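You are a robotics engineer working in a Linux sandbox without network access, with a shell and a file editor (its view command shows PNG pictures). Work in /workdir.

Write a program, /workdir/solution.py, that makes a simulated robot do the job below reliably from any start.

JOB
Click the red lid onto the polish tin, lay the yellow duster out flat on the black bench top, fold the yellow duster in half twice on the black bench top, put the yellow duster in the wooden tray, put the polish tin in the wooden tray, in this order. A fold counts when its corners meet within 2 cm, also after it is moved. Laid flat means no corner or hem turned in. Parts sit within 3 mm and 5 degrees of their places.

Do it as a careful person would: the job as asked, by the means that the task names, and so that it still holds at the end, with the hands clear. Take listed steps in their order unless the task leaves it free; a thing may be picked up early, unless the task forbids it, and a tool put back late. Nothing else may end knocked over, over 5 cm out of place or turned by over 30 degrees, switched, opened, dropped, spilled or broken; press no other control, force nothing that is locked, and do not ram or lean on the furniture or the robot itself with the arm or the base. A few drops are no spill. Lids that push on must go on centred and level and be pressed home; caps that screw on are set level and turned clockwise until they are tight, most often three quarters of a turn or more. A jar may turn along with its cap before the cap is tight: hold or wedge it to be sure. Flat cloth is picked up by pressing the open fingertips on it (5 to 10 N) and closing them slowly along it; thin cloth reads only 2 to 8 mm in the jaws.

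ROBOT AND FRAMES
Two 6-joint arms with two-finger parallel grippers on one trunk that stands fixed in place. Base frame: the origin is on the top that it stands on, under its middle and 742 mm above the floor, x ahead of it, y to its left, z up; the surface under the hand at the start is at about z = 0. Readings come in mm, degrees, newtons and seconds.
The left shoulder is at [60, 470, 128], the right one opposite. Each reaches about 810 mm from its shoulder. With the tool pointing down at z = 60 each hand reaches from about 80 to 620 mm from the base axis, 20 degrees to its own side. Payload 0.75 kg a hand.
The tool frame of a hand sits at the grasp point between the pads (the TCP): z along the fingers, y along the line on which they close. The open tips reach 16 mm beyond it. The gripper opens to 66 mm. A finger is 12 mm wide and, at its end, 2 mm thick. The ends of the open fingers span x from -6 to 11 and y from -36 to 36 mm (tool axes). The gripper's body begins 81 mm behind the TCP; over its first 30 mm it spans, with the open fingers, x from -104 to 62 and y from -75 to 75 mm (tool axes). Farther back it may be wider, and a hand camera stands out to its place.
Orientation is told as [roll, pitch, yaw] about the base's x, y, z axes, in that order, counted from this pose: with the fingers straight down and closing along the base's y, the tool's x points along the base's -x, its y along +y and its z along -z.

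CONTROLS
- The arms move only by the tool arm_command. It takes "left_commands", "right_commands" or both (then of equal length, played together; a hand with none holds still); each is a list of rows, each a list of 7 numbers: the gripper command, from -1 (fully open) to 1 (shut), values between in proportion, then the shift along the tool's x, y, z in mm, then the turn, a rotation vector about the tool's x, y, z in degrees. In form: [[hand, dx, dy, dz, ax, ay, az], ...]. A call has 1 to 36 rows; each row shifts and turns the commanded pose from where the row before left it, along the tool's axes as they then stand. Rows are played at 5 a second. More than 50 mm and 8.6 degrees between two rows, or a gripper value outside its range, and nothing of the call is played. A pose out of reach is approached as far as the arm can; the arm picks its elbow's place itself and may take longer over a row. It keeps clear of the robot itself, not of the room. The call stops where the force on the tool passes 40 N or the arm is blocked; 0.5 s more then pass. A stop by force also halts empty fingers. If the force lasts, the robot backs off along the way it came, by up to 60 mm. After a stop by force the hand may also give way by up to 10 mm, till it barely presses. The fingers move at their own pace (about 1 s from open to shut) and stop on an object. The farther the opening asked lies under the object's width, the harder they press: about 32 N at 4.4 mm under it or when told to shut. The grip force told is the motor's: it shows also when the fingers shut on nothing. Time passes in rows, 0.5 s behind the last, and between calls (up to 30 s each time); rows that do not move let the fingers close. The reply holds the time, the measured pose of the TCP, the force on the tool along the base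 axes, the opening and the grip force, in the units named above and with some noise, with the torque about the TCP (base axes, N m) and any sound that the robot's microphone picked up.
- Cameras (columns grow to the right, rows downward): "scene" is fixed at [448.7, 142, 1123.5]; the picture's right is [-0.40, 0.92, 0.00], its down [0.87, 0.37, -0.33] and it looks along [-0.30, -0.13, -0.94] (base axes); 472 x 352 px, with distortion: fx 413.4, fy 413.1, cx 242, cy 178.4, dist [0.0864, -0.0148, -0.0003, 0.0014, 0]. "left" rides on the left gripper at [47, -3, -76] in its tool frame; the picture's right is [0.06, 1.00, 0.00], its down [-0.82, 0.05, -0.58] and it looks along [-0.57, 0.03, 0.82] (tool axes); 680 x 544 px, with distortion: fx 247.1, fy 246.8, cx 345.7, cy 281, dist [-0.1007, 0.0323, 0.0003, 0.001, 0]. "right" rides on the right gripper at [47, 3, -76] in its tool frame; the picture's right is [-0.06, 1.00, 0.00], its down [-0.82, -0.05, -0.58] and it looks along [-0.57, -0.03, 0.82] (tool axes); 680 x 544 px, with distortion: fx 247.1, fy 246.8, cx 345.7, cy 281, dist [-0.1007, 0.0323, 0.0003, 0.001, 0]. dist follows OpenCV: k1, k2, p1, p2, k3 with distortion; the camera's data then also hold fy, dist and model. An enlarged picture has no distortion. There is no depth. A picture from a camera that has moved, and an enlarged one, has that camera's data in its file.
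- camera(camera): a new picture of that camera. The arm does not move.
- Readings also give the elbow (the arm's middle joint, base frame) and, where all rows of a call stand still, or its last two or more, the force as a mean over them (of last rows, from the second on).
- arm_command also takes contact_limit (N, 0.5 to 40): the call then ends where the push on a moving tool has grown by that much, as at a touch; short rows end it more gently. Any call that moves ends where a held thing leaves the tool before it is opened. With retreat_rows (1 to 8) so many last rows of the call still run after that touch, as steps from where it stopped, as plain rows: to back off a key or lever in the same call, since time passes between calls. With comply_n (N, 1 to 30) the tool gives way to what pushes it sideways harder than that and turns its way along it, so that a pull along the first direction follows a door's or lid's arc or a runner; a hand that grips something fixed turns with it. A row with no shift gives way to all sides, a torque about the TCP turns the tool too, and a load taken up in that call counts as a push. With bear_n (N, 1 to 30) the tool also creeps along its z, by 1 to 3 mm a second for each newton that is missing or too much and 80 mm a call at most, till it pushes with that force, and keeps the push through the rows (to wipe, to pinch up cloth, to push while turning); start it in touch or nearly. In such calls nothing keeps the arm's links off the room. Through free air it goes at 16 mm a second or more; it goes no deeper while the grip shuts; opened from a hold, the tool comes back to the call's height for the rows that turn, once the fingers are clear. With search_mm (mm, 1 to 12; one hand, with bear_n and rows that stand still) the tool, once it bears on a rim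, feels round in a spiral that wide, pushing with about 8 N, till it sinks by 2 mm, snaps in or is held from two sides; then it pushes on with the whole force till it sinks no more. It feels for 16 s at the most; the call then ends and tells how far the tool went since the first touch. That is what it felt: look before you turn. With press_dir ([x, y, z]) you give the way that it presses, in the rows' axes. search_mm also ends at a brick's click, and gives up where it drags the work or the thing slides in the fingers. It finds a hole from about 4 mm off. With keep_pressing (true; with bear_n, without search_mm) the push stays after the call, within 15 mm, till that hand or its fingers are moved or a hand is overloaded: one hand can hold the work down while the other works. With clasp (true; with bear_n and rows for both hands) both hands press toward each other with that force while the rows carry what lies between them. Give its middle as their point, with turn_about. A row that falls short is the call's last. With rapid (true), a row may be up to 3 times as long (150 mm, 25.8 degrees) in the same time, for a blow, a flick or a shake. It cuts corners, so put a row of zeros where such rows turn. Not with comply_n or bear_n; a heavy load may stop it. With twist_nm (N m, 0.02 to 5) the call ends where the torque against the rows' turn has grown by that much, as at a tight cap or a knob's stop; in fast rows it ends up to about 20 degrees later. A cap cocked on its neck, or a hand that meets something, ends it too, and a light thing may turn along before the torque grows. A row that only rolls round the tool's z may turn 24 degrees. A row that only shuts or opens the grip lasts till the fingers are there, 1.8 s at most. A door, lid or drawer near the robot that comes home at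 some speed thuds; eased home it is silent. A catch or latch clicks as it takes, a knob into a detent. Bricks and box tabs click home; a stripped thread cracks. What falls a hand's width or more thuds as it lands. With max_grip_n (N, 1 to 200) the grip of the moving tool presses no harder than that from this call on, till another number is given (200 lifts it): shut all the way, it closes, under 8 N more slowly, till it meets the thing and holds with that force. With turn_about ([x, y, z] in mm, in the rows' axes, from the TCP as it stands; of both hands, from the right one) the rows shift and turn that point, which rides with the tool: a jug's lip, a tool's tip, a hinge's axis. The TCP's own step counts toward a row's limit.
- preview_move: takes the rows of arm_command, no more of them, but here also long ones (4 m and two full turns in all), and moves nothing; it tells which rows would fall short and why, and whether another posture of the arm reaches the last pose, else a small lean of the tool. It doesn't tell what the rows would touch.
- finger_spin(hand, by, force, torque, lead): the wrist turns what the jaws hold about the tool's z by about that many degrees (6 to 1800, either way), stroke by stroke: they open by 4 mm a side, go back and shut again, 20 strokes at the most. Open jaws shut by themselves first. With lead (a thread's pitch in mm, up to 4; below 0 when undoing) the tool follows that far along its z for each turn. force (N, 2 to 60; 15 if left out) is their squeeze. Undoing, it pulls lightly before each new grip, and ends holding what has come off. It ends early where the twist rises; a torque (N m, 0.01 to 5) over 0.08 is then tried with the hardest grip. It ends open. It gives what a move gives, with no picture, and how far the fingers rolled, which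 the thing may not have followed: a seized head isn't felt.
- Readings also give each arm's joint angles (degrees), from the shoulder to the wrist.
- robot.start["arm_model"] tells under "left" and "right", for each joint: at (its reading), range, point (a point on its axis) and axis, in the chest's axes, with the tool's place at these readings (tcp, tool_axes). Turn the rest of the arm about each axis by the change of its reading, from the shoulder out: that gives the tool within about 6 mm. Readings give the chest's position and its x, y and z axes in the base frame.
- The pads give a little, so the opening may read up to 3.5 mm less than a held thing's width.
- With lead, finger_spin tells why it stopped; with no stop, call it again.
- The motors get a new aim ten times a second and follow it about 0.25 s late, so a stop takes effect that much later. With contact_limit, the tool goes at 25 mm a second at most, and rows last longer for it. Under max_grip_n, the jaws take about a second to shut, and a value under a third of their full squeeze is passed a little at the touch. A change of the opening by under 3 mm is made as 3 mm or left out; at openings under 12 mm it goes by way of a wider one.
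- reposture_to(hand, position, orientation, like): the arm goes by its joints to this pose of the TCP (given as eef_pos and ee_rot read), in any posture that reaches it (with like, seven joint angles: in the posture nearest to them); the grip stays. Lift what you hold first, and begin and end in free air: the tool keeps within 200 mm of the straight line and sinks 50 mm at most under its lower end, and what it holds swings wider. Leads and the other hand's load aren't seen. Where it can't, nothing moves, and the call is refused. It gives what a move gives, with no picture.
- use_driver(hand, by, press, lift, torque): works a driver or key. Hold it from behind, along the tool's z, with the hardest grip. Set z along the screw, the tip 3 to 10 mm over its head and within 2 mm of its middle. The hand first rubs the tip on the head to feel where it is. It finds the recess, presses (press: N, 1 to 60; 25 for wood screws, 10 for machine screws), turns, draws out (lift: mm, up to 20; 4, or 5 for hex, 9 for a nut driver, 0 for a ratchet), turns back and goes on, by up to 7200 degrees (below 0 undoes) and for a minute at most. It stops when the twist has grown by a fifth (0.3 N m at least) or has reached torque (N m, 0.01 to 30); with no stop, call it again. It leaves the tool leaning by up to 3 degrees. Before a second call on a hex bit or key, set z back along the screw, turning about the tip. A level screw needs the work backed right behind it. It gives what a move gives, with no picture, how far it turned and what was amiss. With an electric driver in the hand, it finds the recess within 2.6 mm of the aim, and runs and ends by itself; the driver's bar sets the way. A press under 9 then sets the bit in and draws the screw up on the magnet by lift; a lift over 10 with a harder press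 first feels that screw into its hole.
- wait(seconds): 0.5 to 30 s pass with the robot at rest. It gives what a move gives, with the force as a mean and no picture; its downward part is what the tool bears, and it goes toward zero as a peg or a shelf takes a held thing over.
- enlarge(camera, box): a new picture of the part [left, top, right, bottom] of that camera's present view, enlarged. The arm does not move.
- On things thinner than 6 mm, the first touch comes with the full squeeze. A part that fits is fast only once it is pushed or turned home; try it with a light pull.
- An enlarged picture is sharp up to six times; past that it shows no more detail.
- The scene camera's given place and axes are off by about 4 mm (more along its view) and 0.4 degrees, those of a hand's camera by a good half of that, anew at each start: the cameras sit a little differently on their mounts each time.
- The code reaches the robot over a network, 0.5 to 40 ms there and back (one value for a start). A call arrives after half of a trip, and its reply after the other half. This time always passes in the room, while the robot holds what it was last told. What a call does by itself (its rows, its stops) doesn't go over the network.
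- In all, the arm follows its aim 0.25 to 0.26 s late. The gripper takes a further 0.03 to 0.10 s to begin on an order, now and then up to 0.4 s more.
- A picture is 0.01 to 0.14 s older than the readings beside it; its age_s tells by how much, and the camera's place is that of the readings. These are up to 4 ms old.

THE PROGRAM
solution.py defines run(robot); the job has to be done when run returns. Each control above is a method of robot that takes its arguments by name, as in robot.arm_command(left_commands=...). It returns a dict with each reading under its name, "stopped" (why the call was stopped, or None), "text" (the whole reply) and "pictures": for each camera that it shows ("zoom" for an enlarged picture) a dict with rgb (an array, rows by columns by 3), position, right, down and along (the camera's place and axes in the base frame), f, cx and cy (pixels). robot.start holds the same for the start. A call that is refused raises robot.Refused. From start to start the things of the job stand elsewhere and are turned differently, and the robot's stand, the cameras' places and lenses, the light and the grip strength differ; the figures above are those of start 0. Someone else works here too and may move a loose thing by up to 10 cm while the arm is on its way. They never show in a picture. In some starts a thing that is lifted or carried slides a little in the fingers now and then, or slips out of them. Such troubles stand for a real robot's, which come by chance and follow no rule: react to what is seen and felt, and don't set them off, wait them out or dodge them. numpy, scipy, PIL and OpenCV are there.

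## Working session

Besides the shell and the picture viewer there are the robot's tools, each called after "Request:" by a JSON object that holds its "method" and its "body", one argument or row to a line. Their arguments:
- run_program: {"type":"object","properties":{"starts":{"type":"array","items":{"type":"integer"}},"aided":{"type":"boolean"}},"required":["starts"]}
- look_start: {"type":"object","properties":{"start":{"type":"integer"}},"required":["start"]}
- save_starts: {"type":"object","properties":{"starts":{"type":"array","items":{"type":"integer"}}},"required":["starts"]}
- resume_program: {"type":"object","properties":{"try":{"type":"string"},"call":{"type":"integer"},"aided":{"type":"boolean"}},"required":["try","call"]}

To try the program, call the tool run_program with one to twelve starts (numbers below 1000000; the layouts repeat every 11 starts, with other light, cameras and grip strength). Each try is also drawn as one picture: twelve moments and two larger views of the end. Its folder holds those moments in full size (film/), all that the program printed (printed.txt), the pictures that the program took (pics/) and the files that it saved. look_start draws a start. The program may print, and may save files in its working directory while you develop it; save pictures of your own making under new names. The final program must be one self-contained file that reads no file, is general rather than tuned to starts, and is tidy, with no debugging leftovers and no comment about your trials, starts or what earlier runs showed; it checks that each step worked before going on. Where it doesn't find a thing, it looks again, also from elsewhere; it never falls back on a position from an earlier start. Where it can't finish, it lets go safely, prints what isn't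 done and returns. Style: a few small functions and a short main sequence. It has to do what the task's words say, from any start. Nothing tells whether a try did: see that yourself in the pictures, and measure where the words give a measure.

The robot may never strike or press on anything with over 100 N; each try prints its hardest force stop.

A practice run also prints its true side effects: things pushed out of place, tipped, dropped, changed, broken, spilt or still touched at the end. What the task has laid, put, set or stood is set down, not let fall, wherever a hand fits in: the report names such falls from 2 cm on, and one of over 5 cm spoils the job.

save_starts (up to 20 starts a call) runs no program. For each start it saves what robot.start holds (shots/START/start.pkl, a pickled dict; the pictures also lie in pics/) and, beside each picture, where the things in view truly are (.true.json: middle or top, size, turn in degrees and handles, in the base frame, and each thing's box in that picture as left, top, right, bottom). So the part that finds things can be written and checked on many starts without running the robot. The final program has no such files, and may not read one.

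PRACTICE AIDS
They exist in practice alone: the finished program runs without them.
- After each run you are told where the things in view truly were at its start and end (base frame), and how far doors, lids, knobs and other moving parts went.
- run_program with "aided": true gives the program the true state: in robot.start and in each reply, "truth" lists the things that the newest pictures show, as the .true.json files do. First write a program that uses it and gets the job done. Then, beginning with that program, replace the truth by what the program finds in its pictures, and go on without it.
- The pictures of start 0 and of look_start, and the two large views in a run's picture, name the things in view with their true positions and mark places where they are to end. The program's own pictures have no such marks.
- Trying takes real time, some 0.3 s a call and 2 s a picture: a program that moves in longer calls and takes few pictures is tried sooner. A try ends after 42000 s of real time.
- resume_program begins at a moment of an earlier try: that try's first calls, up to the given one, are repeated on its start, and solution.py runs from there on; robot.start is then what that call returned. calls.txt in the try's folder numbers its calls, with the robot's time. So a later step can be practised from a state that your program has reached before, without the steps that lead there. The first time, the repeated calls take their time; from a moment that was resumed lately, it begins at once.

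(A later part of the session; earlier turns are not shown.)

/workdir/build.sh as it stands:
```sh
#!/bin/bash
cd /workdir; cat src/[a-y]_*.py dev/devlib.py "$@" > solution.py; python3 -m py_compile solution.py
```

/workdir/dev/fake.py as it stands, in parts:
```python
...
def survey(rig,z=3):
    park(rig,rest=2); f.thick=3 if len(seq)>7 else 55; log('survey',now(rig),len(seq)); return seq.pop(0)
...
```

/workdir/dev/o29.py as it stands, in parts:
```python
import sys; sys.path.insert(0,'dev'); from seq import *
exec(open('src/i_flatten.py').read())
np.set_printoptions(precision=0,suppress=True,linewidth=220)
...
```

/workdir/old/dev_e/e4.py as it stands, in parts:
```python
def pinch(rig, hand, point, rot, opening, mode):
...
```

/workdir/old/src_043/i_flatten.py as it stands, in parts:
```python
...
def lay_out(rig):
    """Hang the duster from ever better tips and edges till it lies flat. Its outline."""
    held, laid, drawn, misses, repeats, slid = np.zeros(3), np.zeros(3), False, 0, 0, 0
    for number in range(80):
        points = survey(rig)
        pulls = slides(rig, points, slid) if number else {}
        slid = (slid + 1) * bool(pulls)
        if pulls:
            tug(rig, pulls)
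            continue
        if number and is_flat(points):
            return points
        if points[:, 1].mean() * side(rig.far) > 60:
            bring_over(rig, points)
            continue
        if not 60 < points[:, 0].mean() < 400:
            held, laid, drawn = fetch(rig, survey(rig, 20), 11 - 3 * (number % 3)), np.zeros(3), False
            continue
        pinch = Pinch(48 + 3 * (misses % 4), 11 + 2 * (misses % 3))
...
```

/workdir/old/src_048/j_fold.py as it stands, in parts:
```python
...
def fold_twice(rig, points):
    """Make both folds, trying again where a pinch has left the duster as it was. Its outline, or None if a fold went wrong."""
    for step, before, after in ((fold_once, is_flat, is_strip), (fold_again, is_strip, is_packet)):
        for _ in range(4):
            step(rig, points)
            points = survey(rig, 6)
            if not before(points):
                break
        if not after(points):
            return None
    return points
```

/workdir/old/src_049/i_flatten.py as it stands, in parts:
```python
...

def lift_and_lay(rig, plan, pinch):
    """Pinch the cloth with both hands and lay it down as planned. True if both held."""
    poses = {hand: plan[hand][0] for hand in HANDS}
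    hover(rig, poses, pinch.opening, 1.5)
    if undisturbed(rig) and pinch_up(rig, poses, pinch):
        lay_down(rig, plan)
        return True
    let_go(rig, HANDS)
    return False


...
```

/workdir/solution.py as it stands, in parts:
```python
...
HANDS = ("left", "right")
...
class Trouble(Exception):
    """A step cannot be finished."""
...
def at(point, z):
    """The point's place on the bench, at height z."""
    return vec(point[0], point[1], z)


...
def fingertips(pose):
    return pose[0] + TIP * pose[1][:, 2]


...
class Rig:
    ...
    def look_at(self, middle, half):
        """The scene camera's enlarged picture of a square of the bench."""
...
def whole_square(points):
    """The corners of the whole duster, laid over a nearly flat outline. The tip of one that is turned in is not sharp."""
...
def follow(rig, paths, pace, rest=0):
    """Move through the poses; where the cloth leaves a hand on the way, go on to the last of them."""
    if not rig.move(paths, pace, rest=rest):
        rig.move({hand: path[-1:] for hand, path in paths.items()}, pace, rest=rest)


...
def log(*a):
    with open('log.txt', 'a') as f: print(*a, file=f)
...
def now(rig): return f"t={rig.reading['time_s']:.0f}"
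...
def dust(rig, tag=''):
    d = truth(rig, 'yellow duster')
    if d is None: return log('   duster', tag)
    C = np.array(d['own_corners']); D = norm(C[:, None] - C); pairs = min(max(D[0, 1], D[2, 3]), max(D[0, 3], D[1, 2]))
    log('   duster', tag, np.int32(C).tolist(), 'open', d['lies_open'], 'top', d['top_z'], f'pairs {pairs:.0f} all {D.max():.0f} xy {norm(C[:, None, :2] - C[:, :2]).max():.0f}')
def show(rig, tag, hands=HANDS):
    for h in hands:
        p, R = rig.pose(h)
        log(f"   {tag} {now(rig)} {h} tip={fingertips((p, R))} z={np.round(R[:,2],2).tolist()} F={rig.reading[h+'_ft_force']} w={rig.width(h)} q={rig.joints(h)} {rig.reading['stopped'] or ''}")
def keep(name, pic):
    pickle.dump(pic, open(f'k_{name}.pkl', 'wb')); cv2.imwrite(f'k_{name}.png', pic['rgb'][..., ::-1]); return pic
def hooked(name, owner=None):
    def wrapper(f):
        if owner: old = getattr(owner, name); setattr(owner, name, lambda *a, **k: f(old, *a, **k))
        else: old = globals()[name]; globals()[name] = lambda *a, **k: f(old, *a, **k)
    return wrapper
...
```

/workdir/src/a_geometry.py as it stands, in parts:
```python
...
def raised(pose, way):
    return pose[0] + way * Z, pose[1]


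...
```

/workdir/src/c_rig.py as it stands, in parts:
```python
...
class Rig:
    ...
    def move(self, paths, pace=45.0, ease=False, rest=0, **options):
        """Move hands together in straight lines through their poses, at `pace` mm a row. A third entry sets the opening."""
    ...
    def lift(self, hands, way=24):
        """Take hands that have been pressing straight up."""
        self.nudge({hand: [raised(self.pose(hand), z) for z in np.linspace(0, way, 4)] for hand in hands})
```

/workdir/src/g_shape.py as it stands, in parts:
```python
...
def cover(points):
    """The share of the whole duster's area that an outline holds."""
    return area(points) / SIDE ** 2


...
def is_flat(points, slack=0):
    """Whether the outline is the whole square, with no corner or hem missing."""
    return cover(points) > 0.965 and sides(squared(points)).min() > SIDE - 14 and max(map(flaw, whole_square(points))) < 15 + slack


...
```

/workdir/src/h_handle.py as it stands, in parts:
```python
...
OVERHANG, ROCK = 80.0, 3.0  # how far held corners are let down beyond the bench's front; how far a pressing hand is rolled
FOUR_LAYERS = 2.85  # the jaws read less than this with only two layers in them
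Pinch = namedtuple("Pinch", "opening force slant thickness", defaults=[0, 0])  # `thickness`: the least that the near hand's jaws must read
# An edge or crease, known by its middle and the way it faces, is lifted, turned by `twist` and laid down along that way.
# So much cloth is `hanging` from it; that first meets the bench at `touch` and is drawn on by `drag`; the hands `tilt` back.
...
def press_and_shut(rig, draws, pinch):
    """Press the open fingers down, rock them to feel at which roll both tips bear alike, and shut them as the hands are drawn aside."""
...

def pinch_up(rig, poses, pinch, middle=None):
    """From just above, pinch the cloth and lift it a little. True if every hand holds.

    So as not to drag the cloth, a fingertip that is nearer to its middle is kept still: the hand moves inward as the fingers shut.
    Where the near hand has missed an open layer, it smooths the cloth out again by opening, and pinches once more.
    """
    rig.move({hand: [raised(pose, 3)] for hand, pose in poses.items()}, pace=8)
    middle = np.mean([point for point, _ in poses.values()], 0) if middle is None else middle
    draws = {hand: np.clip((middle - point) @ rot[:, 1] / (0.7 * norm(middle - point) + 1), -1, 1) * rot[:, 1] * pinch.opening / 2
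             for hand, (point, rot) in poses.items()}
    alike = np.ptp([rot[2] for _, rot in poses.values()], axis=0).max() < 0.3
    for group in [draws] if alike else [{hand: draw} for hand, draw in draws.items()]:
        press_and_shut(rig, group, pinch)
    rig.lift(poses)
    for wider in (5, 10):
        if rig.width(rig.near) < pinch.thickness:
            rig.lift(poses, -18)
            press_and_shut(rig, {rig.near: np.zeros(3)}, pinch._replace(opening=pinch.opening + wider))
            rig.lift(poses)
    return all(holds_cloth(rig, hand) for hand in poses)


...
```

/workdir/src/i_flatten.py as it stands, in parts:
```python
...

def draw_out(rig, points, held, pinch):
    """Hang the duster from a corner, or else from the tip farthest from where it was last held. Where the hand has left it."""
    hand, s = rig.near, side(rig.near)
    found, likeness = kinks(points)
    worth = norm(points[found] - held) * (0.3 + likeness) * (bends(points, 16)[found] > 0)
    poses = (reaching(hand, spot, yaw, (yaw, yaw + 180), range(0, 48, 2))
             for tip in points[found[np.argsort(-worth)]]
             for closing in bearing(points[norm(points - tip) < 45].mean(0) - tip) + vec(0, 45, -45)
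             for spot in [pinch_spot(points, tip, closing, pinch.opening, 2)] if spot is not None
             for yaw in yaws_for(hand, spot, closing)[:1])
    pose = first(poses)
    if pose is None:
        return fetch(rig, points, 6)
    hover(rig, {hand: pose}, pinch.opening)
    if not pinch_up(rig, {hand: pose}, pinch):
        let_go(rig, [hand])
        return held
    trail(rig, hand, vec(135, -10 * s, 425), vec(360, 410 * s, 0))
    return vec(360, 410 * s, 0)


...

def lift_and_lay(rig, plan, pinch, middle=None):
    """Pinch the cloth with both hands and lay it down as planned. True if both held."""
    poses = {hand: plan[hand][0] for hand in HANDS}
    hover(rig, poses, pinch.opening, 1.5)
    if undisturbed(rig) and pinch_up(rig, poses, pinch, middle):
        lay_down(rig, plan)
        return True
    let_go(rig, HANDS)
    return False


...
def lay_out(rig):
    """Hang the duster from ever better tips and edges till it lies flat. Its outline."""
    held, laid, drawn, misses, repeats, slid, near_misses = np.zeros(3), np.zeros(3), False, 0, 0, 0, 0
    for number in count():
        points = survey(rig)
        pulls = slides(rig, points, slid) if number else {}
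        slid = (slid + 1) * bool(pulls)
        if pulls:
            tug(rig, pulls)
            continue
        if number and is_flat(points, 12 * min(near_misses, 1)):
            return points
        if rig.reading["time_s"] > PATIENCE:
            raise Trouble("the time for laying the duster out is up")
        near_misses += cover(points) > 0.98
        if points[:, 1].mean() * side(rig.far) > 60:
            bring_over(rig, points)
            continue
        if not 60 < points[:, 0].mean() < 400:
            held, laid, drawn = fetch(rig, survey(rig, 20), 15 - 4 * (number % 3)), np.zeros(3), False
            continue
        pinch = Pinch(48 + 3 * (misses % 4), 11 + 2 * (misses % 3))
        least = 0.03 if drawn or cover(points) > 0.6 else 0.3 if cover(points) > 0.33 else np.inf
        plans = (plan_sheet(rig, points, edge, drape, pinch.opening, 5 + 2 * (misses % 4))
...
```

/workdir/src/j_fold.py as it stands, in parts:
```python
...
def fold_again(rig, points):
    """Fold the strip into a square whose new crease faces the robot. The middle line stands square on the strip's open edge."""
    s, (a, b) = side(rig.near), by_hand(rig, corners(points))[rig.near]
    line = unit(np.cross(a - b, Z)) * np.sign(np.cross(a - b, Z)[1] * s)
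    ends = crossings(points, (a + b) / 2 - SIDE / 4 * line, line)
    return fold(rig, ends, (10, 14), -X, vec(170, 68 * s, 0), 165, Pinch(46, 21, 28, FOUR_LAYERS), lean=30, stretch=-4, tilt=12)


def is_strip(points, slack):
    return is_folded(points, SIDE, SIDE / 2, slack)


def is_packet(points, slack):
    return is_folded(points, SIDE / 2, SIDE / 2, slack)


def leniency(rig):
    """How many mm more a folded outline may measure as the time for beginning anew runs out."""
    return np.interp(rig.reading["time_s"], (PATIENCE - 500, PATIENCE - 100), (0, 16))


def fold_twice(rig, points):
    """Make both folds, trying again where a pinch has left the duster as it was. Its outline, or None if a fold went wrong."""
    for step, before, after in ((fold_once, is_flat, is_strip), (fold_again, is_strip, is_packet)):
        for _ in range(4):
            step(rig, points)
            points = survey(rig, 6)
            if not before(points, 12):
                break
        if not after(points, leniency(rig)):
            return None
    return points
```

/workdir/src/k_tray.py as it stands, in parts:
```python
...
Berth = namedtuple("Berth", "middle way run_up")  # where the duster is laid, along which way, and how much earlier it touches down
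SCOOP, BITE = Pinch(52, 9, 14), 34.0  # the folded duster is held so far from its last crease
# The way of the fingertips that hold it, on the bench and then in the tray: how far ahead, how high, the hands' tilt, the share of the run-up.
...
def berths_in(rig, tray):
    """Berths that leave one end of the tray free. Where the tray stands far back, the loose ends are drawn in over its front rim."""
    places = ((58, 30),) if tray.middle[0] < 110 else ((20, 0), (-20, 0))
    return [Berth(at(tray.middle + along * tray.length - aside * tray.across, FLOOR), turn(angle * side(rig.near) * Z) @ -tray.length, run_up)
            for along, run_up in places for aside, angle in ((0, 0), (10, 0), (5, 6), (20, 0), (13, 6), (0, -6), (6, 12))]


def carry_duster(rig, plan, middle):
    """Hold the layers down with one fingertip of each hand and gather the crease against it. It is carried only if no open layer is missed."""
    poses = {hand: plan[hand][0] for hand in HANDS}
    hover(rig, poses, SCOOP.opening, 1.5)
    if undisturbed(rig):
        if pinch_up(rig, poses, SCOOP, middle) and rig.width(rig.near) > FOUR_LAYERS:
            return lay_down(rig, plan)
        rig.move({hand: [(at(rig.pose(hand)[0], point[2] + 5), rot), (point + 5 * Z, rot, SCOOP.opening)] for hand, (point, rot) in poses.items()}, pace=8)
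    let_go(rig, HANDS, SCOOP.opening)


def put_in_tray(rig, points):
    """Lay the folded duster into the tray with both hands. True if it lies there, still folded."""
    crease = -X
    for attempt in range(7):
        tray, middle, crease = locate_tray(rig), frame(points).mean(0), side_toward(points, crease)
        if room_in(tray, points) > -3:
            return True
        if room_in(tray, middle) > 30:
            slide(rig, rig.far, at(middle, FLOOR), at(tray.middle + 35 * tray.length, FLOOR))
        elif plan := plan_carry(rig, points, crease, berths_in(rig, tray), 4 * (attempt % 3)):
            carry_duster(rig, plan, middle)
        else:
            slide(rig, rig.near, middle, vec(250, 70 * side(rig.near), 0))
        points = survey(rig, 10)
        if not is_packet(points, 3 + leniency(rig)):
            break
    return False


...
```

View /tmp/m53.png

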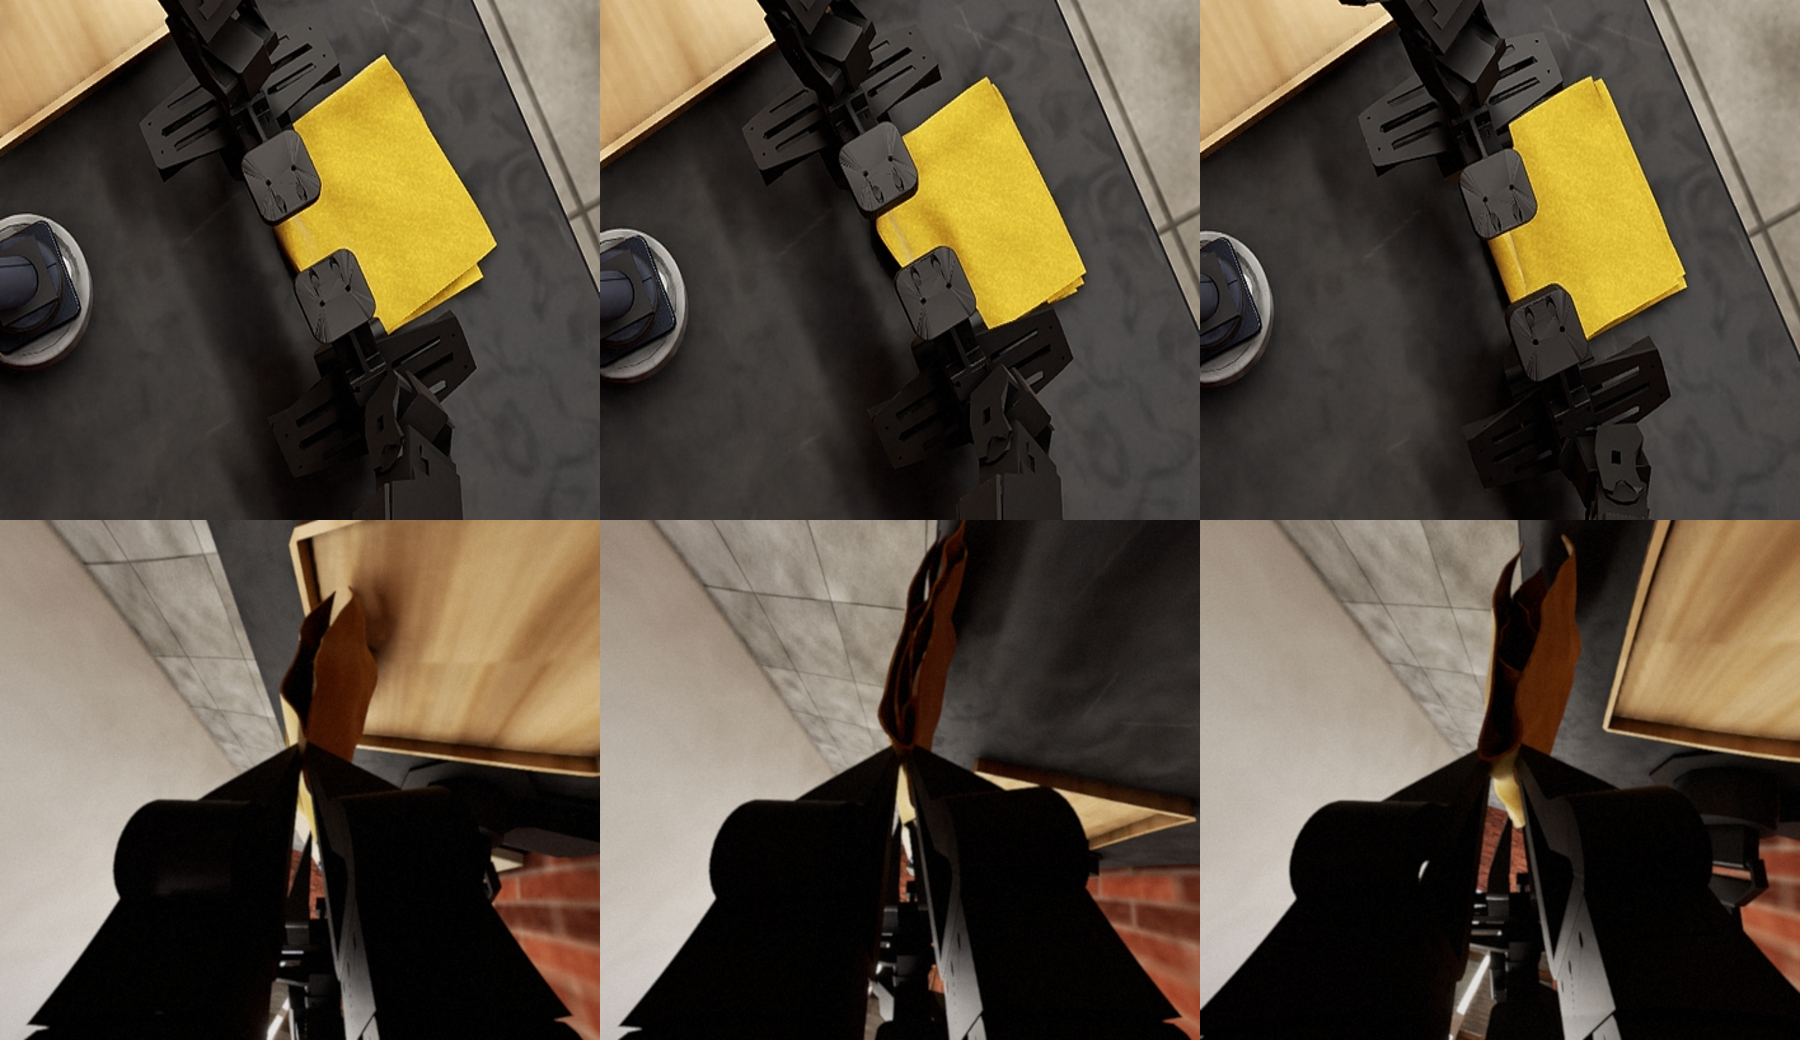

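```bash
cd /workdir; mkdir -p old/src_052 && cp src/*.py old/src_052/; head -30 runs/052_start100/calls.txt | cut -c1-200; tail -5 runs/052_start100/calls.txt | cut -c1-300; python3 - <<'E'
import re
def sub(f, a, b):
    s=open(f).read(); assert s.count(a)==1, (f,a,s.count(a)); open(f,'w').write(s.replace(a,b))
h='src/h_handle.py'
sub(h, '''FOUR_LAYERS = 2.85  # the jaws read less than this with only two layers in them
Pinch = namedtuple("Pinch", "opening force slant thickness", defaults=[0, 0])  # `thickness`: the least that the near hand's jaws must read
''', '''FOUR_LAYERS = 2.85, 5.6  # the jaws read less with only two layers in them, and more where a wad props them open
# `thickness` is the least that the near hand's jaws must read, `wad` the most that any jaws may.
Pinch = namedtuple("Pinch", "opening force slant thickness wad", defaults=[0, 0, np.inf])
''')
sub(h, '''def pinch_up(rig, poses, pinch, middle=None):''', '''def shut_higher(rig, hands):
    """Free the jaws of a wad at their very tips, and shut them on the cloth that stands up above it."""
    rig.move({hand: [(*pose, width), (*raised(pose, 6), width), (*raised(pose, 6), 0.0)]
              for hand in hands for pose, width in [(rig.pose(hand), rig.width(hand) + 6)]}, pace=4, rest=3)


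def pinch_up(rig, poses, pinch, middle=None):''')
sub(h, '''        press_and_shut(rig, group, pinch)
    rig.lift(poses)
''', '''        press_and_shut(rig, group, pinch)
    for _ in range(2):
        if propped := [hand for hand in poses if rig.width(hand) > pinch.wad]:
            shut_higher(rig, propped)
    rig.lift(poses)
''')
j='src/j_fold.py'
sub(j, 'Pinch(46, 21, 28, FOUR_LAYERS)', 'Pinch(46, 21, 28, thickness=FOUR_LAYERS[0])')
s=open(j).read()
s=re.sub(r'def leniency\(rig\):.*?\n\n\n', '', s, flags=re.S)
s=s.replace('def is_strip(points, slack):','def is_strip(points, slack=0):').replace('def is_packet(points, slack):','def is_packet(points, slack=0):').replace('after(points, leniency(rig))','after(points)')
open(j,'w').write(s)
k='src/k_tray.py'
sub(k, 'Pinch(52, 9, 14), 34.0', 'Pinch(52, 9, 14, wad=FOUR_LAYERS[1]), 36.0')
sub(k, 'rig.width(rig.near) > FOUR_LAYERS:', 'FOUR_LAYERS[0] < rig.width(rig.near) < FOUR_LAYERS[1]:')
sub(k, 'is_packet(points, 3 + leniency(rig))', 'is_packet(points, 3)')
sub(k, '((58, 30),) if', '((50, 36), (60, 30)) if')
i='src/i_flatten.py'
sub(i, 'def lift_and_lay(rig, plan, pinch, middle=None):', 'def lift_and_lay(rig, plan, pinch):')
sub(i, 'pinch_up(rig, poses, pinch, middle):', 'pinch_up(rig, poses, pinch):')
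sub(i, 'held, laid, drawn, misses, repeats, slid, near_misses = np.zeros(3), np.zeros(3), False, 0, 0, 0, 0', 'held, laid, drawn, misses, repeats, slid = np.zeros(3), np.zeros(3), False, 0, 0, 0')
sub(i, 'is_flat(points, 12 * min(near_misses, 1))', 'is_flat(points)')
sub(i, '        near_misses += cover(points) > 0.98\n', '')
sub(i, 'def draw_out(rig, points, held, pinch):', 'def draw_out(rig, points, held, pinch, skip):')
sub(i, 'np.argsort(-worth)]]', 'np.roll(np.argsort(-worth), -skip)]]')
sub(i, 'draw_out(rig, points, held, pinch)\n', 'draw_out(rig, points, held, pinch, misses // 2)\n')
E
grep -n "def joints_for\|def raised" -A6 src/*.py | head -30; cat dev/cached.py; sed -n 1,200p dev/devlib.py | cut -c1-200 | head -120
```

```text
1 1.8 s arm_command
2 1.8 s camera
3 2.9 s enlarge
4 2.9 s enlarge
5 2.9 s enlarge
6 4.7 s arm_command
7 4.7 s camera
8 6.5 s arm_command
9 6.5 s camera
10 8.3 s arm_command
11 8.3 s camera
12 10.3 s arm_command
13 10.4 s camera
14 12.1 s arm_command
15 12.2 s camera
16 14.1 s arm_command
17 14.2 s camera
18 15.9 s arm_command
19 16.0 s camera
20 17.9 s arm_command
21 18.0 s camera
22 19.5 s arm_command
23 22.5 s arm_command
24 22.5 s camera
25 24.5 s arm_command
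26 24.5 s camera
27 26.5 s arm_command
28 26.5 s camera
29 28.3 s arm_command
30 28.4 s camera
302 404.8 s arm_command
303 404.8 s camera
304 404.9 s enlarge
305 405.0 s camera
306 405.0 s camera
src/a_geometry.py:133:def raised(pose, way):
src/a_geometry.py-134-    return pose[0] + way * Z, pose[1]
src/a_geometry.py-135-
src/a_geometry.py-136-
src/a_geometry.py-137-def has_room(point, rot, fence=None):
src/a_geometry.py-138-    """Whether the gripper's body is clear of the leaning trunk, and in front of a plane (point, normal) if one is given."""
src/a_geometry.py-139-    body = point + BODY @ rot.T
--
src/b_calib.py:28:    def joints_for(self, hand, point, rot, roll=0.0):
src/b_calib.py-29-        """What the joints must read for the tool to be at this pose."""
src/b_calib.py-30-        shift, lean = self.arm[hand][2], turn([*self.arm[hand][3], 0])
src/b_calib.py-31-        q = inverse(hand, SHOULDER[hand] + lean.T @ (point - shift - SHOULDER[hand]), lean.T @ rot, roll)
src/b_calib.py-32-        return q - self.joint_error(hand, q)
src/b_calib.py-33-
src/b_calib.py-34-    def correct(self, picture):
@hooked('calibrate')
def _(old, rig):
    f = [x for x in sorted(glob.glob(f'/workdir/runs/*_start{start_no()}/cal.pkl')) if int(x.split('/')[3][:3]) >= 7]
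    if f: rig.calibration = Calibration(pickle.load(open(f[-1], 'rb'))[1])
    else: old(rig); pickle.dump((None, rig.calibration.values), open('cal.pkl', 'wb'))


import pickle, time, os, json, glob
np.set_printoptions(precision=1, suppress=True, linewidth=200)
T0 = time.time(); N = [0]
def log(*a):
    with open('log.txt', 'a') as f: print(*a, file=f)
def start_no(): return int(os.getcwd().split('start')[-1].split('_')[0])
def run_no(): return int(os.getcwd().split('/')[-1][:3]) if 'runs' in os.getcwd() else 0
def now(rig): return f"t={rig.reading['time_s']:.0f}"
def truth(rig, name):
    return ([x for x in rig.reading.get('truth', []) if x['name'] == name and ('centre' in x or 'bench' in name)] + [None])[0]
def true_corners(rig):
    d = truth(rig, 'yellow duster'); return None if d is None else np.array(d['own_corners'])
def dust(rig, tag=''):
    d = truth(rig, 'yellow duster')
    if d is None: return log('   duster', tag)
    C = np.array(d['own_corners']); D = norm(C[:, None] - C); pairs = min(max(D[0, 1], D[2, 3]), max(D[0, 3], D[1, 2]))
    log('   duster', tag, np.int32(C).tolist(), 'open', d['lies_open'], 'top', d['top_z'], f'pairs {pairs:.0f} all {D.max():.0f} xy {norm(C[:, None, :2] - C[:, :2]).max():.0f}')
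def show(rig, tag, hands=HANDS):
    for h in hands:
        p, R = rig.pose(h)
        log(f"   {tag} {now(rig)} {h} tip={fingertips((p, R))} z={np.round(R[:,2],2).tolist()} F={rig.reading[h+'_ft_force']} w={rig.width(h)} q={rig.joints(h)} {rig.reading['stopped'] or ''}")
def keep(name, pic):
    pickle.dump(pic, open(f'k_{name}.pkl', 'wb')); cv2.imwrite(f'k_{name}.png', pic['rgb'][..., ::-1]); return pic
def hooked(name, owner=None):
    def wrapper(f):
        if owner: old = getattr(owner, name); setattr(owner, name, lambda *a, **k: f(old, *a, **k))
        else: old = globals()[name]; globals()[name] = lambda *a, **k: f(old, *a, **k)
    return wrapper
def told(name):
    @hooked(name)
    def _(old, rig, *a, **k):
        log(f'> {name} {now(rig)}', *[x if not isinstance(x, np.ndarray) or x.size < 4 else '.' for x in a if not isinstance(x, (dict, list, Tray))]); out = old(rig, *a, **k)
        if isinstance(out, (bool, np.bool_)): log(f'< {name} {out}')
        return out
@hooked('look_at', Rig)
def _(old, rig, *a): rig.last = old(rig, *a); return rig.last
@hooked('send', Rig)
def _(old, rig, rows, **k):
    ok = old(rig, rows, **k)
    if not ok: log('   STOP', now(rig), rig.reading['stopped'], {h: (fingertips(rig.pose(h)), rig.reading[h + '_ft_force']) for h in rows})
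    return ok
@hooked('survey')
def _(old, rig, *a):
    points = old(rig, *a); N[0] += 1; keep(f'{N[0]:02d}lie', rig.last); q = corners(points)
    if 'truth' in rig.reading: rig.look('scene')
    dust(rig, f"LIE {N[0]} {now(rig)} cover={cover(points):.3f} sides={sides(q)} frame={sides(frame(points))[:2]}")
    pickle.dump((points, truth(rig, 'yellow duster'), rig.calibration.values), open(f't_{N[0]:02d}lie.pkl', 'wb')); return points
@hooked('pinch_up')
def _(old, rig, poses, pinch, *a):
    out = old(rig, poses, pinch, *a)
    log(f'   pinch {now(rig)} {tuple(pinch)} {out}', *[f"{h} at {fingertips(p)[:2]} closing {bearing(p[1][:, 1]):.0f} lean {np.degrees(np.arccos(-p[1][2, 2])):.0f} w={rig.width(h)}" for h, p in poses.
@hooked('calibrate')
def _(old, rig):
    old(rig); pickle.dump((None, rig.calibration.values), open('cal.pkl', 'wb'))
def begin(robot):
    rig = Rig(robot); rig.near, rig.far = HANDS if start_no() % 11 == 7 else HANDS[::-1]; calibrate(rig); return rig
```

```bash
cd /workdir; ls runs | tail -3; grep -n "shut_higher\|FOUR_LAYERS" src/*.py | cut -c1-170
```

```text
050_start100
051_start100
052_start100
src/h_handle.py:9:FOUR_LAYERS = 2.85, 5.6  # the jaws read less with only two layers in them, and more where a wad props them open
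src/h_handle.py:70:def shut_higher(rig, hands):
src/h_handle.py:91:            shut_higher(rig, propped)
src/j_fold.py:37:    return fold(rig, ends, (10, 14), -X, vec(170, 68 * s, 0), 165, Pinch(46, 21, 28, thickness=FOUR_LAYERS[0]), lean=30, stretch=-4, tilt=12)
src/k_tray.py:8:SCOOP, BITE = Pinch(52, 9, 14, wad=FOUR_LAYERS[1]), 36.0  # the folded duster is held so far from its last crease
src/k_tray.py:83:        if pinch_up(rig, poses, SCOOP, middle) and FOUR_LAYERS[0] < rig.width(rig.near) < FOUR_LAYERS[1]:
```

```bash
cd /workdir; python3 - <<'E'
import glob,re,collections
R=collections.defaultdict(list)
for f in sorted(glob.glob('runs/04[0-9]_start*/log.txt')):
    s=open(f).read(); n=int(f.split('start')[1].split('/')[0].split('_')[0])
    L=re.findall(r'LIE \d+ t=(\d+) cover=([\d.]+)',s)
    if len(L)<3 or int(L[0][0])>200: continue
    t=[int(a) for a,b in L if float(b)>0.97]
    R[n].append((f[5:8],int(L[0][0]),t[0] if t else f'>{L[-1][0]}'))
for n in sorted(R,key=lambda n:(n%11,n)): print(n,n%11,R[n],len(glob.glob(f'runs/*_start{n}/cal.pkl')))
E
cat > dev/e30.py <<'E'
CAP = 440
LAX = [0]
@hooked('shut_higher')
def _(old, rig, hands):
    a = {h: rig.width(h) for h in HANDS}; z = [fingertips(rig.pose(h))[2] for h in hands]; old(rig, hands)
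    log('   higher', now(rig), hands, a, '->', {h: rig.width(h) for h in HANDS}, 'z', np.array(z), np.array([fingertips(rig.pose(h))[2] for h in hands]))
@hooked('press_and_shut')
def _(old, rig, draws, pinch):
    old(rig, draws, pinch)
    if pinch.wad < 99: log('   scoop', now(rig), {h: rig.width(h) for h in draws})
@hooked('lay_down')
def _(old, rig, plan):
    if len(plan[rig.near][2]) != 7: return old(rig, plan)
    follow(rig, {hand: poses[1] for hand, poses in plan.items()}, 35, rest=3)
    follow(rig, {hand: poses[2] for hand, poses in plan.items()}, 24)
    keep(f'{N[0]:02d}down', rig.look_at(at(rig.pose(rig.near)[0] + rig.pose(rig.far)[0], 0) / 2, 190)); dust(rig, 'down'); show(rig, 'down')
    rig.move({hand: poses[3] for hand, poses in plan.items()}, pace=16)
@hooked('survey')
def _(old, rig, *a):
    LAX[0] = rig.reading['time_s']
    if LAX[0] > 640: raise Trouble('time is up')
    return old(rig, *a)
@hooked('is_flat')
def _(old, points, slack=0):
    strict = old(points, slack)
    if cover(points) > 0.95: log('   flat?', strict, [(round(c.short), bool(c.sharp)) for c in whole_square(points)])
    return strict or old(points, 12 * (LAX[0] > 340))
def fold_twice(rig, points):
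    for step, before, after in ((fold_once, is_flat, is_strip), (fold_again, is_strip, is_packet)):
        for _ in range(4):
            step(rig, points)
            points = survey(rig, 6)
            if not before(points, 12):
                break
        log('   accepted', after(points))
        if not after(points, 25): return None
    return points
@hooked('is_packet')
def _(old, points, slack=0):
    if slack == 3: log('   packet?', old(points, 3)); return old(points, 30)
    return old(points, slack)
E
./build.sh dev/cached.py dev/full.py dev/e30.py && python3 -c "import ast;ast.parse(open('solution.py').read())"; ./build.sh dev/full.py dev/e30.py && timeout 200 python3 dev/fake.py 17 | tail -12
```

```text
110 0 [('043', 107, 448), ('044', 58, 251)] 1
209 0 [('049', 105, 471)] 1
100 1 [('043', 102, 274), ('044', 55, 377)] 1
210 1 [('049', 101, 301)] 1
101 2 [('043', 107, 251), ('044', 61, 362)] 1
200 2 [('049', 106, 261)] 1
102 3 [('043', 102, 293)] 1
201 3 [('049', 106, 427)] 1
212 3 [('049', 107, 247)] 1
103 4 [('043', 109, 359), ('044', 74, 461)] 1
104 5 [('043', 92, 505), ('044', 35, 424)] 1
203 5 [('049', 84, 299)] 1
105 6 [('043', 114, 252), ('044', 62, 677)] 1
204 6 [('049', 107, 587)] 1
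106 7 [('043', 116, 367), ('044', 67, 328)] 1
117 7 [('043', 115, 404), ('044', 70, 273)] 1
205 7 [('049', 127, '>812')] 1
107 8 [('044', 59, 236)] 1
206 8 [('049', 101, 317)] 1
108 9 [('043', 105, 362), ('044', 50, 470)] 1
207 9 [('049', 113, '>538')] 1
109 10 [('043', 123, 303), ('044', 64, 263)] 1
208 10 [('049', 114, 223)] 1
time 233 calls 132 left 4
```

```bash
cd /workdir; cat > /tmp/t.py <<'E'
@hooked('press_and_shut')
def _(old, rig, draws, pinch):
    old(rig, draws, pinch)
    if pinch.wad < 99: rig.reading[rig.near + '_gripper_width'] = 9.0
E
./build.sh dev/full.py dev/e30.py /tmp/t.py; for n in 17 16; do timeout 200 python3 dev/fake.py $n | tail -3; done; grep -rh "higher\|scoop\|Stopped" log.txt /tmp/fake*/log.txt 2>/dev/null | tail -5; grep -n "chdir\|log.txt" dev/fake.py; ./build.sh dev/cached.py dev/full.py dev/e30.py
```

```text
time 235 calls 133 left 4
time 224 calls 127 left 4
3:os.makedirs('/tmp/dry_start%s'%sys.argv[1],exist_ok=True); os.chdir('/tmp/dry_start%s'%sys.argv[1]); open('log.txt','w')
```

```bash
cd /workdir; tail -22 /tmp/dry_start16/log.txt | cut -c1-200
```

```text
   scoop t=174 {'right': 3}
   higher t=175 ['right'] {'left': 3, 'right': 9.0} -> {'left': 3, 'right': 3} z [21.5] [27.5]
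   pinch t=177 (52, 9, 14, 0, 5.6) True left at [187.4  -9.9] closing -2 lean 16 w=3 right at [ 183.3 -110. ] closing 178 lean 47 w=3
   duster hang w=[3, 3]
   duster down
   down t=184 left tip=[125.4 291.3  21.2] z=[0.08, -0.25, -0.96] F=[0.8, -0.4, 0.0] w=3 q=[-68.6 -30.6 159.2  -1.9  36.1  17.2] 
   down t=184 right tip=[135.6 191.6  26.8] z=[-0.04, 0.73, -0.68] F=[0.4, 0.2, 0.7] w=3 q=[ 80.5  41.7  75.7  30.3  18.6 -41.8] 
survey t=190 8
   packet? True
   tray [190. 250.   0.] 18 None
< put_in_tray True
   tray [190. 250.   0.] 18 None
   tin t=190 [ 343.  -540.    38.5] None
survey t=190 7
> move_tin t=190 right [ 343.  -540.    38.5] [260. -25.   0.] 12
   tray [190. 250.   0.] 18 None
   tin t=206 [260.  -25.   38.5] None
survey t=206 6
> move_tin t=206 left [260.  -25.   38.5] [ 73.4 259.4   6. ] 44
   tray [190. 250.   0.] 18 None
   tin t=224 [ 73.4 259.4  38.5] None
survey t=224 5
```

Request:
{"method": "run_program", "body": {
  "starts": [110,210,200,212,103,203,105,117,107,108,208,100],
  "aided": true
}}

```text
start 110: the program ran to its end; ended at 464 s after 328 calls; force stops 0; side effects: none; picture: runs/053_start110/film.png
truly, at the start (base frame, mm): polish tin middle [277.0, -281.0, 18.0], turned 155.0 degrees; polish tin lid middle [351.0, -390.0, 7.0], turned 147.0 degrees; yellow duster middle [-152.0, -170.0, 23.0], its own corners [[-109.0, -198.0, 1.0], [-106.0, -56.0, 2.0], [-104.0, -203.0, 45.0], [-201.0, -278.0, 1.0]], 23% lying open; black bench top top [90.0, -100.0, 0.0], turned 90.0 degrees; wooden tray top [218.0, 224.0, 6.0], turned 96.0 degrees; wooden tray middle [218.0, 224.0, 14.0], turned 96.0 degrees
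truly, at the end (base frame, mm): polish tin middle [285.0, -537.0, 18.0], turned 113.0 degrees; polish tin lid middle [285.0, -537.0, 33.0], turned 129.0 degrees; yellow duster middle [312.0, -179.0, -6.0], its own corners [[162.0, -20.0, 1.0], [180.0, -324.0, 17.0], [406.0, -323.0, -55.0], [418.0, -37.0, -57.0]], 82% lying open; black bench top top [90.0, -100.0, 0.0], turned 90.0 degrees; wooden tray top [218.0, 224.0, 6.0], turned 96.0 degrees; wooden tray middle [218.0, 224.0, 14.0], turned 96.0 degrees
Stopped, as time is up: the duster is not folded and in the tray; the tin is not in the tray

start 210: the program ran to its end; ended at 451 s after 330 calls; force stops 0; side effects: none; picture: runs/053_start210/film.png
truly, at the start (base frame, mm): polish tin middle [333.0, -314.0, 18.0], turned 115.0 degrees; polish tin lid middle [254.0, -461.0, 7.0], turned 87.0 degrees; yellow duster middle [-141.0, -60.0, 23.0], its own corners [[-80.0, -84.0, 1.0], [-99.0, 50.0, 2.0], [-107.0, -101.0, 10.0], [-190.0, -171.0, 1.0]], 22% lying open; black bench top top [90.0, 0.0, 0.0], turned 90.0 degrees; wooden tray top [145.0, 232.0, 6.0], turned 97.0 degrees; wooden tray middle [145.0, 232.0, 14.0], turned 97.0 degrees
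truly, at the end (base frame, mm): polish tin middle [33.0, 269.0, 24.0], turned 170.0 degrees; polish tin lid middle [33.0, 269.0, 39.0], turned 170.0 degrees; yellow duster middle [170.0, 227.0, 14.0], its own corners [[249.0, 160.0, 7.0], [217.0, 211.0, 8.0], [242.0, 147.0, 7.0], [249.0, 157.0, 10.0]], 26% lying open; black bench top top [90.0, 0.0, 0.0], turned 90.0 degrees; wooden tray top [145.0, 232.0, 6.0], turned 97.0 degrees; wooden tray middle [145.0, 232.0, 14.0], turned 97.0 degrees

start 200: the program ran to its end; ended at 472 s after 341 calls; force stops 0; side effects: none; picture: runs/053_start200/film.png
truly, at the start (base frame, mm): polish tin middle [290.0, -128.0, 18.0], turned 77.0 degrees; polish tin lid middle [280.0, -232.0, 7.0], turned 141.0 degrees; yellow duster middle [-142.0, -60.0, 20.0], its own corners [[-95.0, -93.0, 1.0], [-82.0, 40.0, 2.0], [-134.0, -115.0, 33.0], [-145.0, -173.0, 1.0]], 24% lying open; black bench top top [90.0, 0.0, 0.0], turned 90.0 degrees; wooden tray top [203.0, 213.0, 6.0], turned 86.0 degrees; wooden tray middle [203.0, 213.0, 14.0], turned 86.0 degrees
truly, at the end (base frame, mm): polish tin middle [101.0, 266.0, 24.0], turned 109.0 degrees; polish tin lid middle [101.0, 266.0, 39.0], turned -179.0 degrees; yellow duster middle [235.0, 201.0, 11.0], its own corners [[300.0, 106.0, 7.0], [286.0, 123.0, 13.0], [291.0, 127.0, 14.0], [304.0, 111.0, 7.0]], 27% lying open; black bench top top [90.0, 0.0, 0.0], turned 90.0 degrees; wooden tray top [203.0, 213.0, 6.0], turned 86.0 degrees; wooden tray middle [203.0, 213.0, 14.0], turned 86.0 degrees

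start 212: the program ran to its end; ended at 377 s after 288 calls; force stops 0; side effects: none; picture: runs/053_start212/film.png
truly, at the start (base frame, mm): polish tin middle [287.0, -219.0, 18.0], turned -111.0 degrees; polish tin lid middle [325.0, -465.0, 7.0], turned -121.0 degrees; yellow duster middle [-170.0, -111.0, 25.0], its own corners [[-115.0, -114.0, 1.0], [-190.0, -9.0, 2.0], [-115.0, -146.0, 24.0], [-171.0, -222.0, 1.0]], 18% lying open; black bench top top [90.0, -100.0, 0.0], turned 90.0 degrees; wooden tray top [78.0, 219.0, 6.0], turned 95.0 degrees
truly, at the end (base frame, mm): polish tin middle [-34.0, 263.0, 24.0], turned -72.0 degrees; polish tin lid middle [-34.0, 263.0, 39.0], turned -34.0 degrees; yellow duster middle [134.0, 221.0, 11.0], its own corners [[196.0, 135.0, 7.0], [189.0, 142.0, 15.0], [200.0, 143.0, 11.0], [198.0, 136.0, 11.0]], 25% lying open; black bench top top [90.0, -100.0, 0.0], turned 90.0 degrees; wooden tray top [78.0, 219.0, 6.0], turned 95.0 degrees; wooden tray middle [78.0, 219.0, 14.0], turned 95.0 degrees

start 103: the program ran to its end; ended at 394 s after 299 calls; force stops 0; side effects: none; picture: runs/053_start103/film.png
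truly, at the start (base frame, mm): polish tin middle [315.0, -193.0, 18.0], turned 44.0 degrees; polish tin lid middle [216.0, -525.0, 7.0], turned -7.0 degrees; yellow duster middle [-140.0, -101.0, 24.0], its own corners [[-86.0, -123.0, 1.0], [-107.0, 2.0, 2.0], [-109.0, -140.0, 25.0], [-179.0, -208.0, 1.0]], 19% lying open; black bench top top [90.0, -100.0, 0.0], turned 90.0 degrees; wooden tray top [213.0, 179.0, 6.0], turned 85.0 degrees; wooden tray middle [213.0, 179.0, 14.0], turned 85.0 degrees
truly, at the end (base frame, mm): polish tin middle [107.0, 235.0, 24.0], turned 84.0 degrees; polish tin lid middle [107.0, 235.0, 39.0], turned 99.0 degrees; yellow duster middle [247.0, 177.0, 12.0], its own corners [[317.0, 90.0, 15.0], [321.0, 110.0, 8.0], [323.0, 113.0, 9.0], [299.0, 105.0, 16.0]], 27% lying open; black bench top top [90.0, -100.0, 0.0], turned 90.0 degrees; wooden tray top [213.0, 179.0, 6.0], turned 85.0 degrees; wooden tray middle [213.0, 179.0, 14.0], turned 85.0 degrees

start 203: the program ran to its end; ended at 479 s after 339 calls; force stops 0; side effects: none; picture: runs/053_start203/film.png
truly, at the start (base frame, mm): polish tin middle [343.0, -540.0, 18.0], turned 112.0 degrees; polish tin lid middle [269.0, -383.0, 7.0], turned -113.0 degrees; yellow duster middle [-135.0, -170.0, 24.0], its own corners [[-75.0, -199.0, 1.0], [-100.0, -77.0, 2.0], [-114.0, -216.0, 42.0], [-145.0, -284.0, 1.0]], 21% lying open; black bench top top [90.0, -100.0, 0.0], turned 90.0 degrees; wooden tray top [188.0, 237.0, 6.0], turned 107.0 degrees; wooden tray middle [188.0, 237.0, 14.0], turned 107.0 degrees
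truly, at the end (base frame, mm): polish tin middle [344.0, -540.0, 18.0], turned 112.0 degrees; polish tin lid middle [344.0, -540.0, 33.0], turned -151.0 degrees; yellow duster middle [239.0, -96.0, 5.0], its own corners [[116.0, -184.0, 1.0], [122.0, -173.0, 12.0], [372.0, -167.0, 1.0], [376.0, -155.0, 1.0]], 44% lying open; black bench top top [90.0, -100.0, 0.0], turned 90.0 degrees; wooden tray top [188.0, 237.0, 6.0], turned 107.0 degrees; wooden tray middle [188.0, 237.0, 14.0], turned 107.0 degrees
Stopped, as time is up: the duster is not folded and in the tray; the tin is not in the tray

start 105: the program ran to its end; ended at 485 s after 363 calls; force stops 0; side effects: none; picture: runs/053_start105/film.png
truly, at the start (base frame, mm): polish tin middle [251.0, -212.0, 18.0], turned 168.0 degrees; polish tin lid middle [300.0, -333.0, 7.0], turned -88.0 degrees; yellow duster middle [-196.0, -110.0, 25.0], its own corners [[-164.0, -148.0, 1.0], [-145.0, -19.0, 2.0], [-147.0, -116.0, 59.0], [-212.0, -218.0, 7.0]], 18% lying open; black bench top top [90.0, -100.0, 0.0], turned 90.0 degrees; wooden tray top [73.0, 220.0, 6.0], turned 91.0 degrees
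truly, at the end (base frame, mm): polish tin middle [-34.0, 273.0, 24.0], turned -161.0 degrees; polish tin lid middle [-34.0, 273.0, 39.0], turned -33.0 degrees; yellow duster middle [145.0, 220.0, 11.0], its own corners [[214.0, 135.0, 7.0], [193.0, 144.0, 14.0], [209.0, 153.0, 17.0], [208.0, 132.0, 8.0]], 25% lying open; black bench top top [90.0, -100.0, 0.0], turned 90.0 degrees; wooden tray top [73.0, 220.0, 6.0], turned 91.0 degrees; wooden tray middle [73.0, 220.0, 14.0], turned 91.0 degrees

start 117: the program ran to its end; ended at 462 s after 341 calls; force stops 0; side effects: none; picture: runs/053_start117/film.png
truly, at the start (base frame, mm): polish tin middle [100.0, 133.0, 18.0], turned 92.0 degrees; polish tin lid middle [64.0, 254.0, 7.0], turned 35.0 degrees; yellow duster middle [487.0, 30.0, 22.0], its own corners [[431.0, 61.0, 1.0], [433.0, -67.0, 2.0], [540.0, 110.0, 29.0], [514.0, 144.0, 1.0]], 23% lying open; black bench top top [260.0, -50.0, 0.0], turned -90.0 degrees; wooden tray top [235.0, -248.0, 6.0], turned -97.0 degrees; wooden tray middle [235.0, -248.0, 14.0], turned -97.0 degrees
truly, at the end (base frame, mm): polish tin middle [352.0, -222.0, 24.0], turned 86.0 degrees; polish tin lid middle [352.0, -222.0, 39.0], turned 37.0 degrees; yellow duster middle [226.0, -236.0, 12.0], its own corners [[302.0, -160.0, 8.0], [301.0, -167.0, 7.0], [290.0, -154.0, 14.0], [300.0, -167.0, 10.0]], 24% lying open; black bench top top [260.0, -50.0, 0.0], turned -90.0 degrees; wooden tray top [235.0, -248.0, 6.0], turned -97.0 degrees; wooden tray middle [235.0, -248.0, 14.0], turned -97.0 degrees

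start 107: the program ran to its end; ended at 449 s after 320 calls; force stops 0; side effects: none; picture: runs/053_start107/film.png
truly, at the start (base frame, mm): polish tin middle [338.0, -382.0, 18.0], turned -163.0 degrees; polish tin lid middle [314.0, -189.0, 7.0], turned -130.0 degrees; yellow duster middle [-141.0, -80.0, 25.0], its own corners [[-93.0, -109.0, 1.0], [-103.0, 23.0, 2.0], [-108.0, -115.0, 35.0], [-178.0, -186.0, 1.0]], 20% lying open; black bench top top [90.0, 0.0, 0.0], turned 90.0 degrees; wooden tray top [132.0, 213.0, 6.0], turned 95.0 degrees; wooden tray middle [132.0, 213.0, 14.0], turned 95.0 degrees
truly, at the end (base frame, mm): polish tin middle [283.0, -539.0, 18.0], turned 179.0 degrees; polish tin lid middle [283.0, -539.0, 33.0], turned -180.0 degrees; yellow duster middle [292.0, -155.0, 5.0], its own corners [[341.0, -309.0, 11.0], [322.0, -17.0, 5.0], [161.0, 11.0, 1.0], [184.0, -298.0, 2.0]], 73% lying open; black bench top top [90.0, 0.0, 0.0], turned 90.0 degrees; wooden tray top [132.0, 213.0, 6.0], turned 95.0 degrees; wooden tray middle [132.0, 213.0, 14.0], turned 95.0 degrees
Stopped, as time is up: the duster is not folded and in the tray; the tin is not in the tray

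start 108: the program ran to its end; ended at 453 s after 307 calls; force stops 0; side effects: none; picture: runs/053_start108/film.png
truly, at the start (base frame, mm): polish tin middle [309.0, -303.0, 18.0], turned 141.0 degrees; polish tin lid middle [295.0, -422.0, 7.0], turned -18.0 degrees; yellow duster middle [-132.0, -77.0, 25.0], its own corners [[-83.0, -110.0, 1.0], [-99.0, 26.0, 2.0], [-110.0, -138.0, 14.0], [-179.0, -189.0, 1.0]], 20% lying open; black bench top top [90.0, 0.0, 0.0], turned 90.0 degrees; wooden tray top [206.0, 222.0, 6.0], turned 104.0 degrees; wooden tray middle [206.0, 222.0, 14.0], turned 104.0 degrees
truly, at the end (base frame, mm): polish tin middle [280.0, -540.0, 18.0], turned 105.0 degrees; polish tin lid middle [280.0, -540.0, 33.0], turned -32.0 degrees; yellow duster middle [148.0, -155.0, 9.0], its own corners [[106.0, -11.0, 12.0], [96.0, -71.0, 1.0], [183.0, -287.0, 1.0], [260.0, -240.0, 1.0]], 40% lying open; black bench top top [90.0, 0.0, 0.0], turned 90.0 degrees; wooden tray top [206.0, 222.0, 6.0], turned 104.0 degrees; wooden tray middle [206.0, 222.0, 14.0], turned 104.0 degrees
Stopped, as time is up: the duster is not folded and in the tray; the tin is not in the tray

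start 208: the program ran to its end; ended at 378 s after 285 calls; force stops 0; side effects: none; picture: runs/053_start208/film.png
truly, at the start (base frame, mm): polish tin middle [343.0, -267.0, 18.0], turned 96.0 degrees; polish tin lid middle [268.0, -511.0, 7.0], turned 130.0 degrees; yellow duster middle [-189.0, -143.0, 22.0], its own corners [[-142.0, -154.0, 1.0], [-171.0, -23.0, 1.0], [-146.0, -175.0, 12.0], [-155.0, -261.0, 1.0]], 23% lying open; black bench top top [90.0, -100.0, 0.0], turned 90.0 degrees; wooden tray top [189.0, 247.0, 6.0], turned 99.0 degrees; wooden tray middle [189.0, 247.0, 14.0], turned 99.0 degrees
truly, at the end (base frame, mm): polish tin middle [306.0, 224.0, 24.0], turned 147.0 degrees; polish tin lid middle [306.0, 224.0, 39.0], turned -131.0 degrees; yellow duster middle [182.0, 238.0, 11.0], its own corners [[274.0, 173.0, 7.0], [258.0, 178.0, 10.0], [236.0, 152.0, 8.0], [261.0, 179.0, 7.0]], 28% lying open; black bench top top [90.0, -100.0, 0.0], turned 90.0 degrees; wooden tray top [189.0, 247.0, 6.0], turned 99.0 degrees; wooden tray middle [189.0, 247.0, 14.0], turned 99.0 degrees

start 100: the program ran to its end; ended at 463 s after 325 calls; force stops 0; side effects: none; picture: runs/053_start100/film.png
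truly, at the start (base frame, mm): polish tin middle [333.0, -314.0, 18.0], turned 115.0 degrees; polish tin lid middle [255.0, -461.0, 7.0], turned 87.0 degrees; yellow duster middle [-141.0, -60.0, 23.0], its own corners [[-80.0, -84.0, 1.0], [-99.0, 50.0, 2.0], [-107.0, -101.0, 10.0], [-190.0, -172.0, 1.0]], 22% lying open; black bench top top [90.0, 0.0, 0.0], turned 90.0 degrees; wooden tray top [145.0, 232.0, 6.0], turned 97.0 degrees; wooden tray middle [145.0, 232.0, 14.0], turned 97.0 degrees
truly, at the end (base frame, mm): polish tin middle [281.0, -535.0, 18.0], turned 86.0 degrees; polish tin lid middle [281.0, -535.0, 33.0], turned 86.0 degrees; yellow duster middle [215.0, -146.0, 6.0], its own corners [[134.0, -15.0, 1.0], [80.0, -305.0, 5.0], [389.0, -270.0, 1.0], [279.0, -44.0, 3.0]], 80% lying open; black bench top top [90.0, 0.0, 0.0], turned 90.0 degrees; wooden tray top [145.0, 232.0, 6.0], turned 97.0 degrees; wooden tray middle [145.0, 232.0, 14.0], turned 97.0 degrees
Stopped, as time is up: the duster is not folded and in the tray; the tin is not in the tray
```

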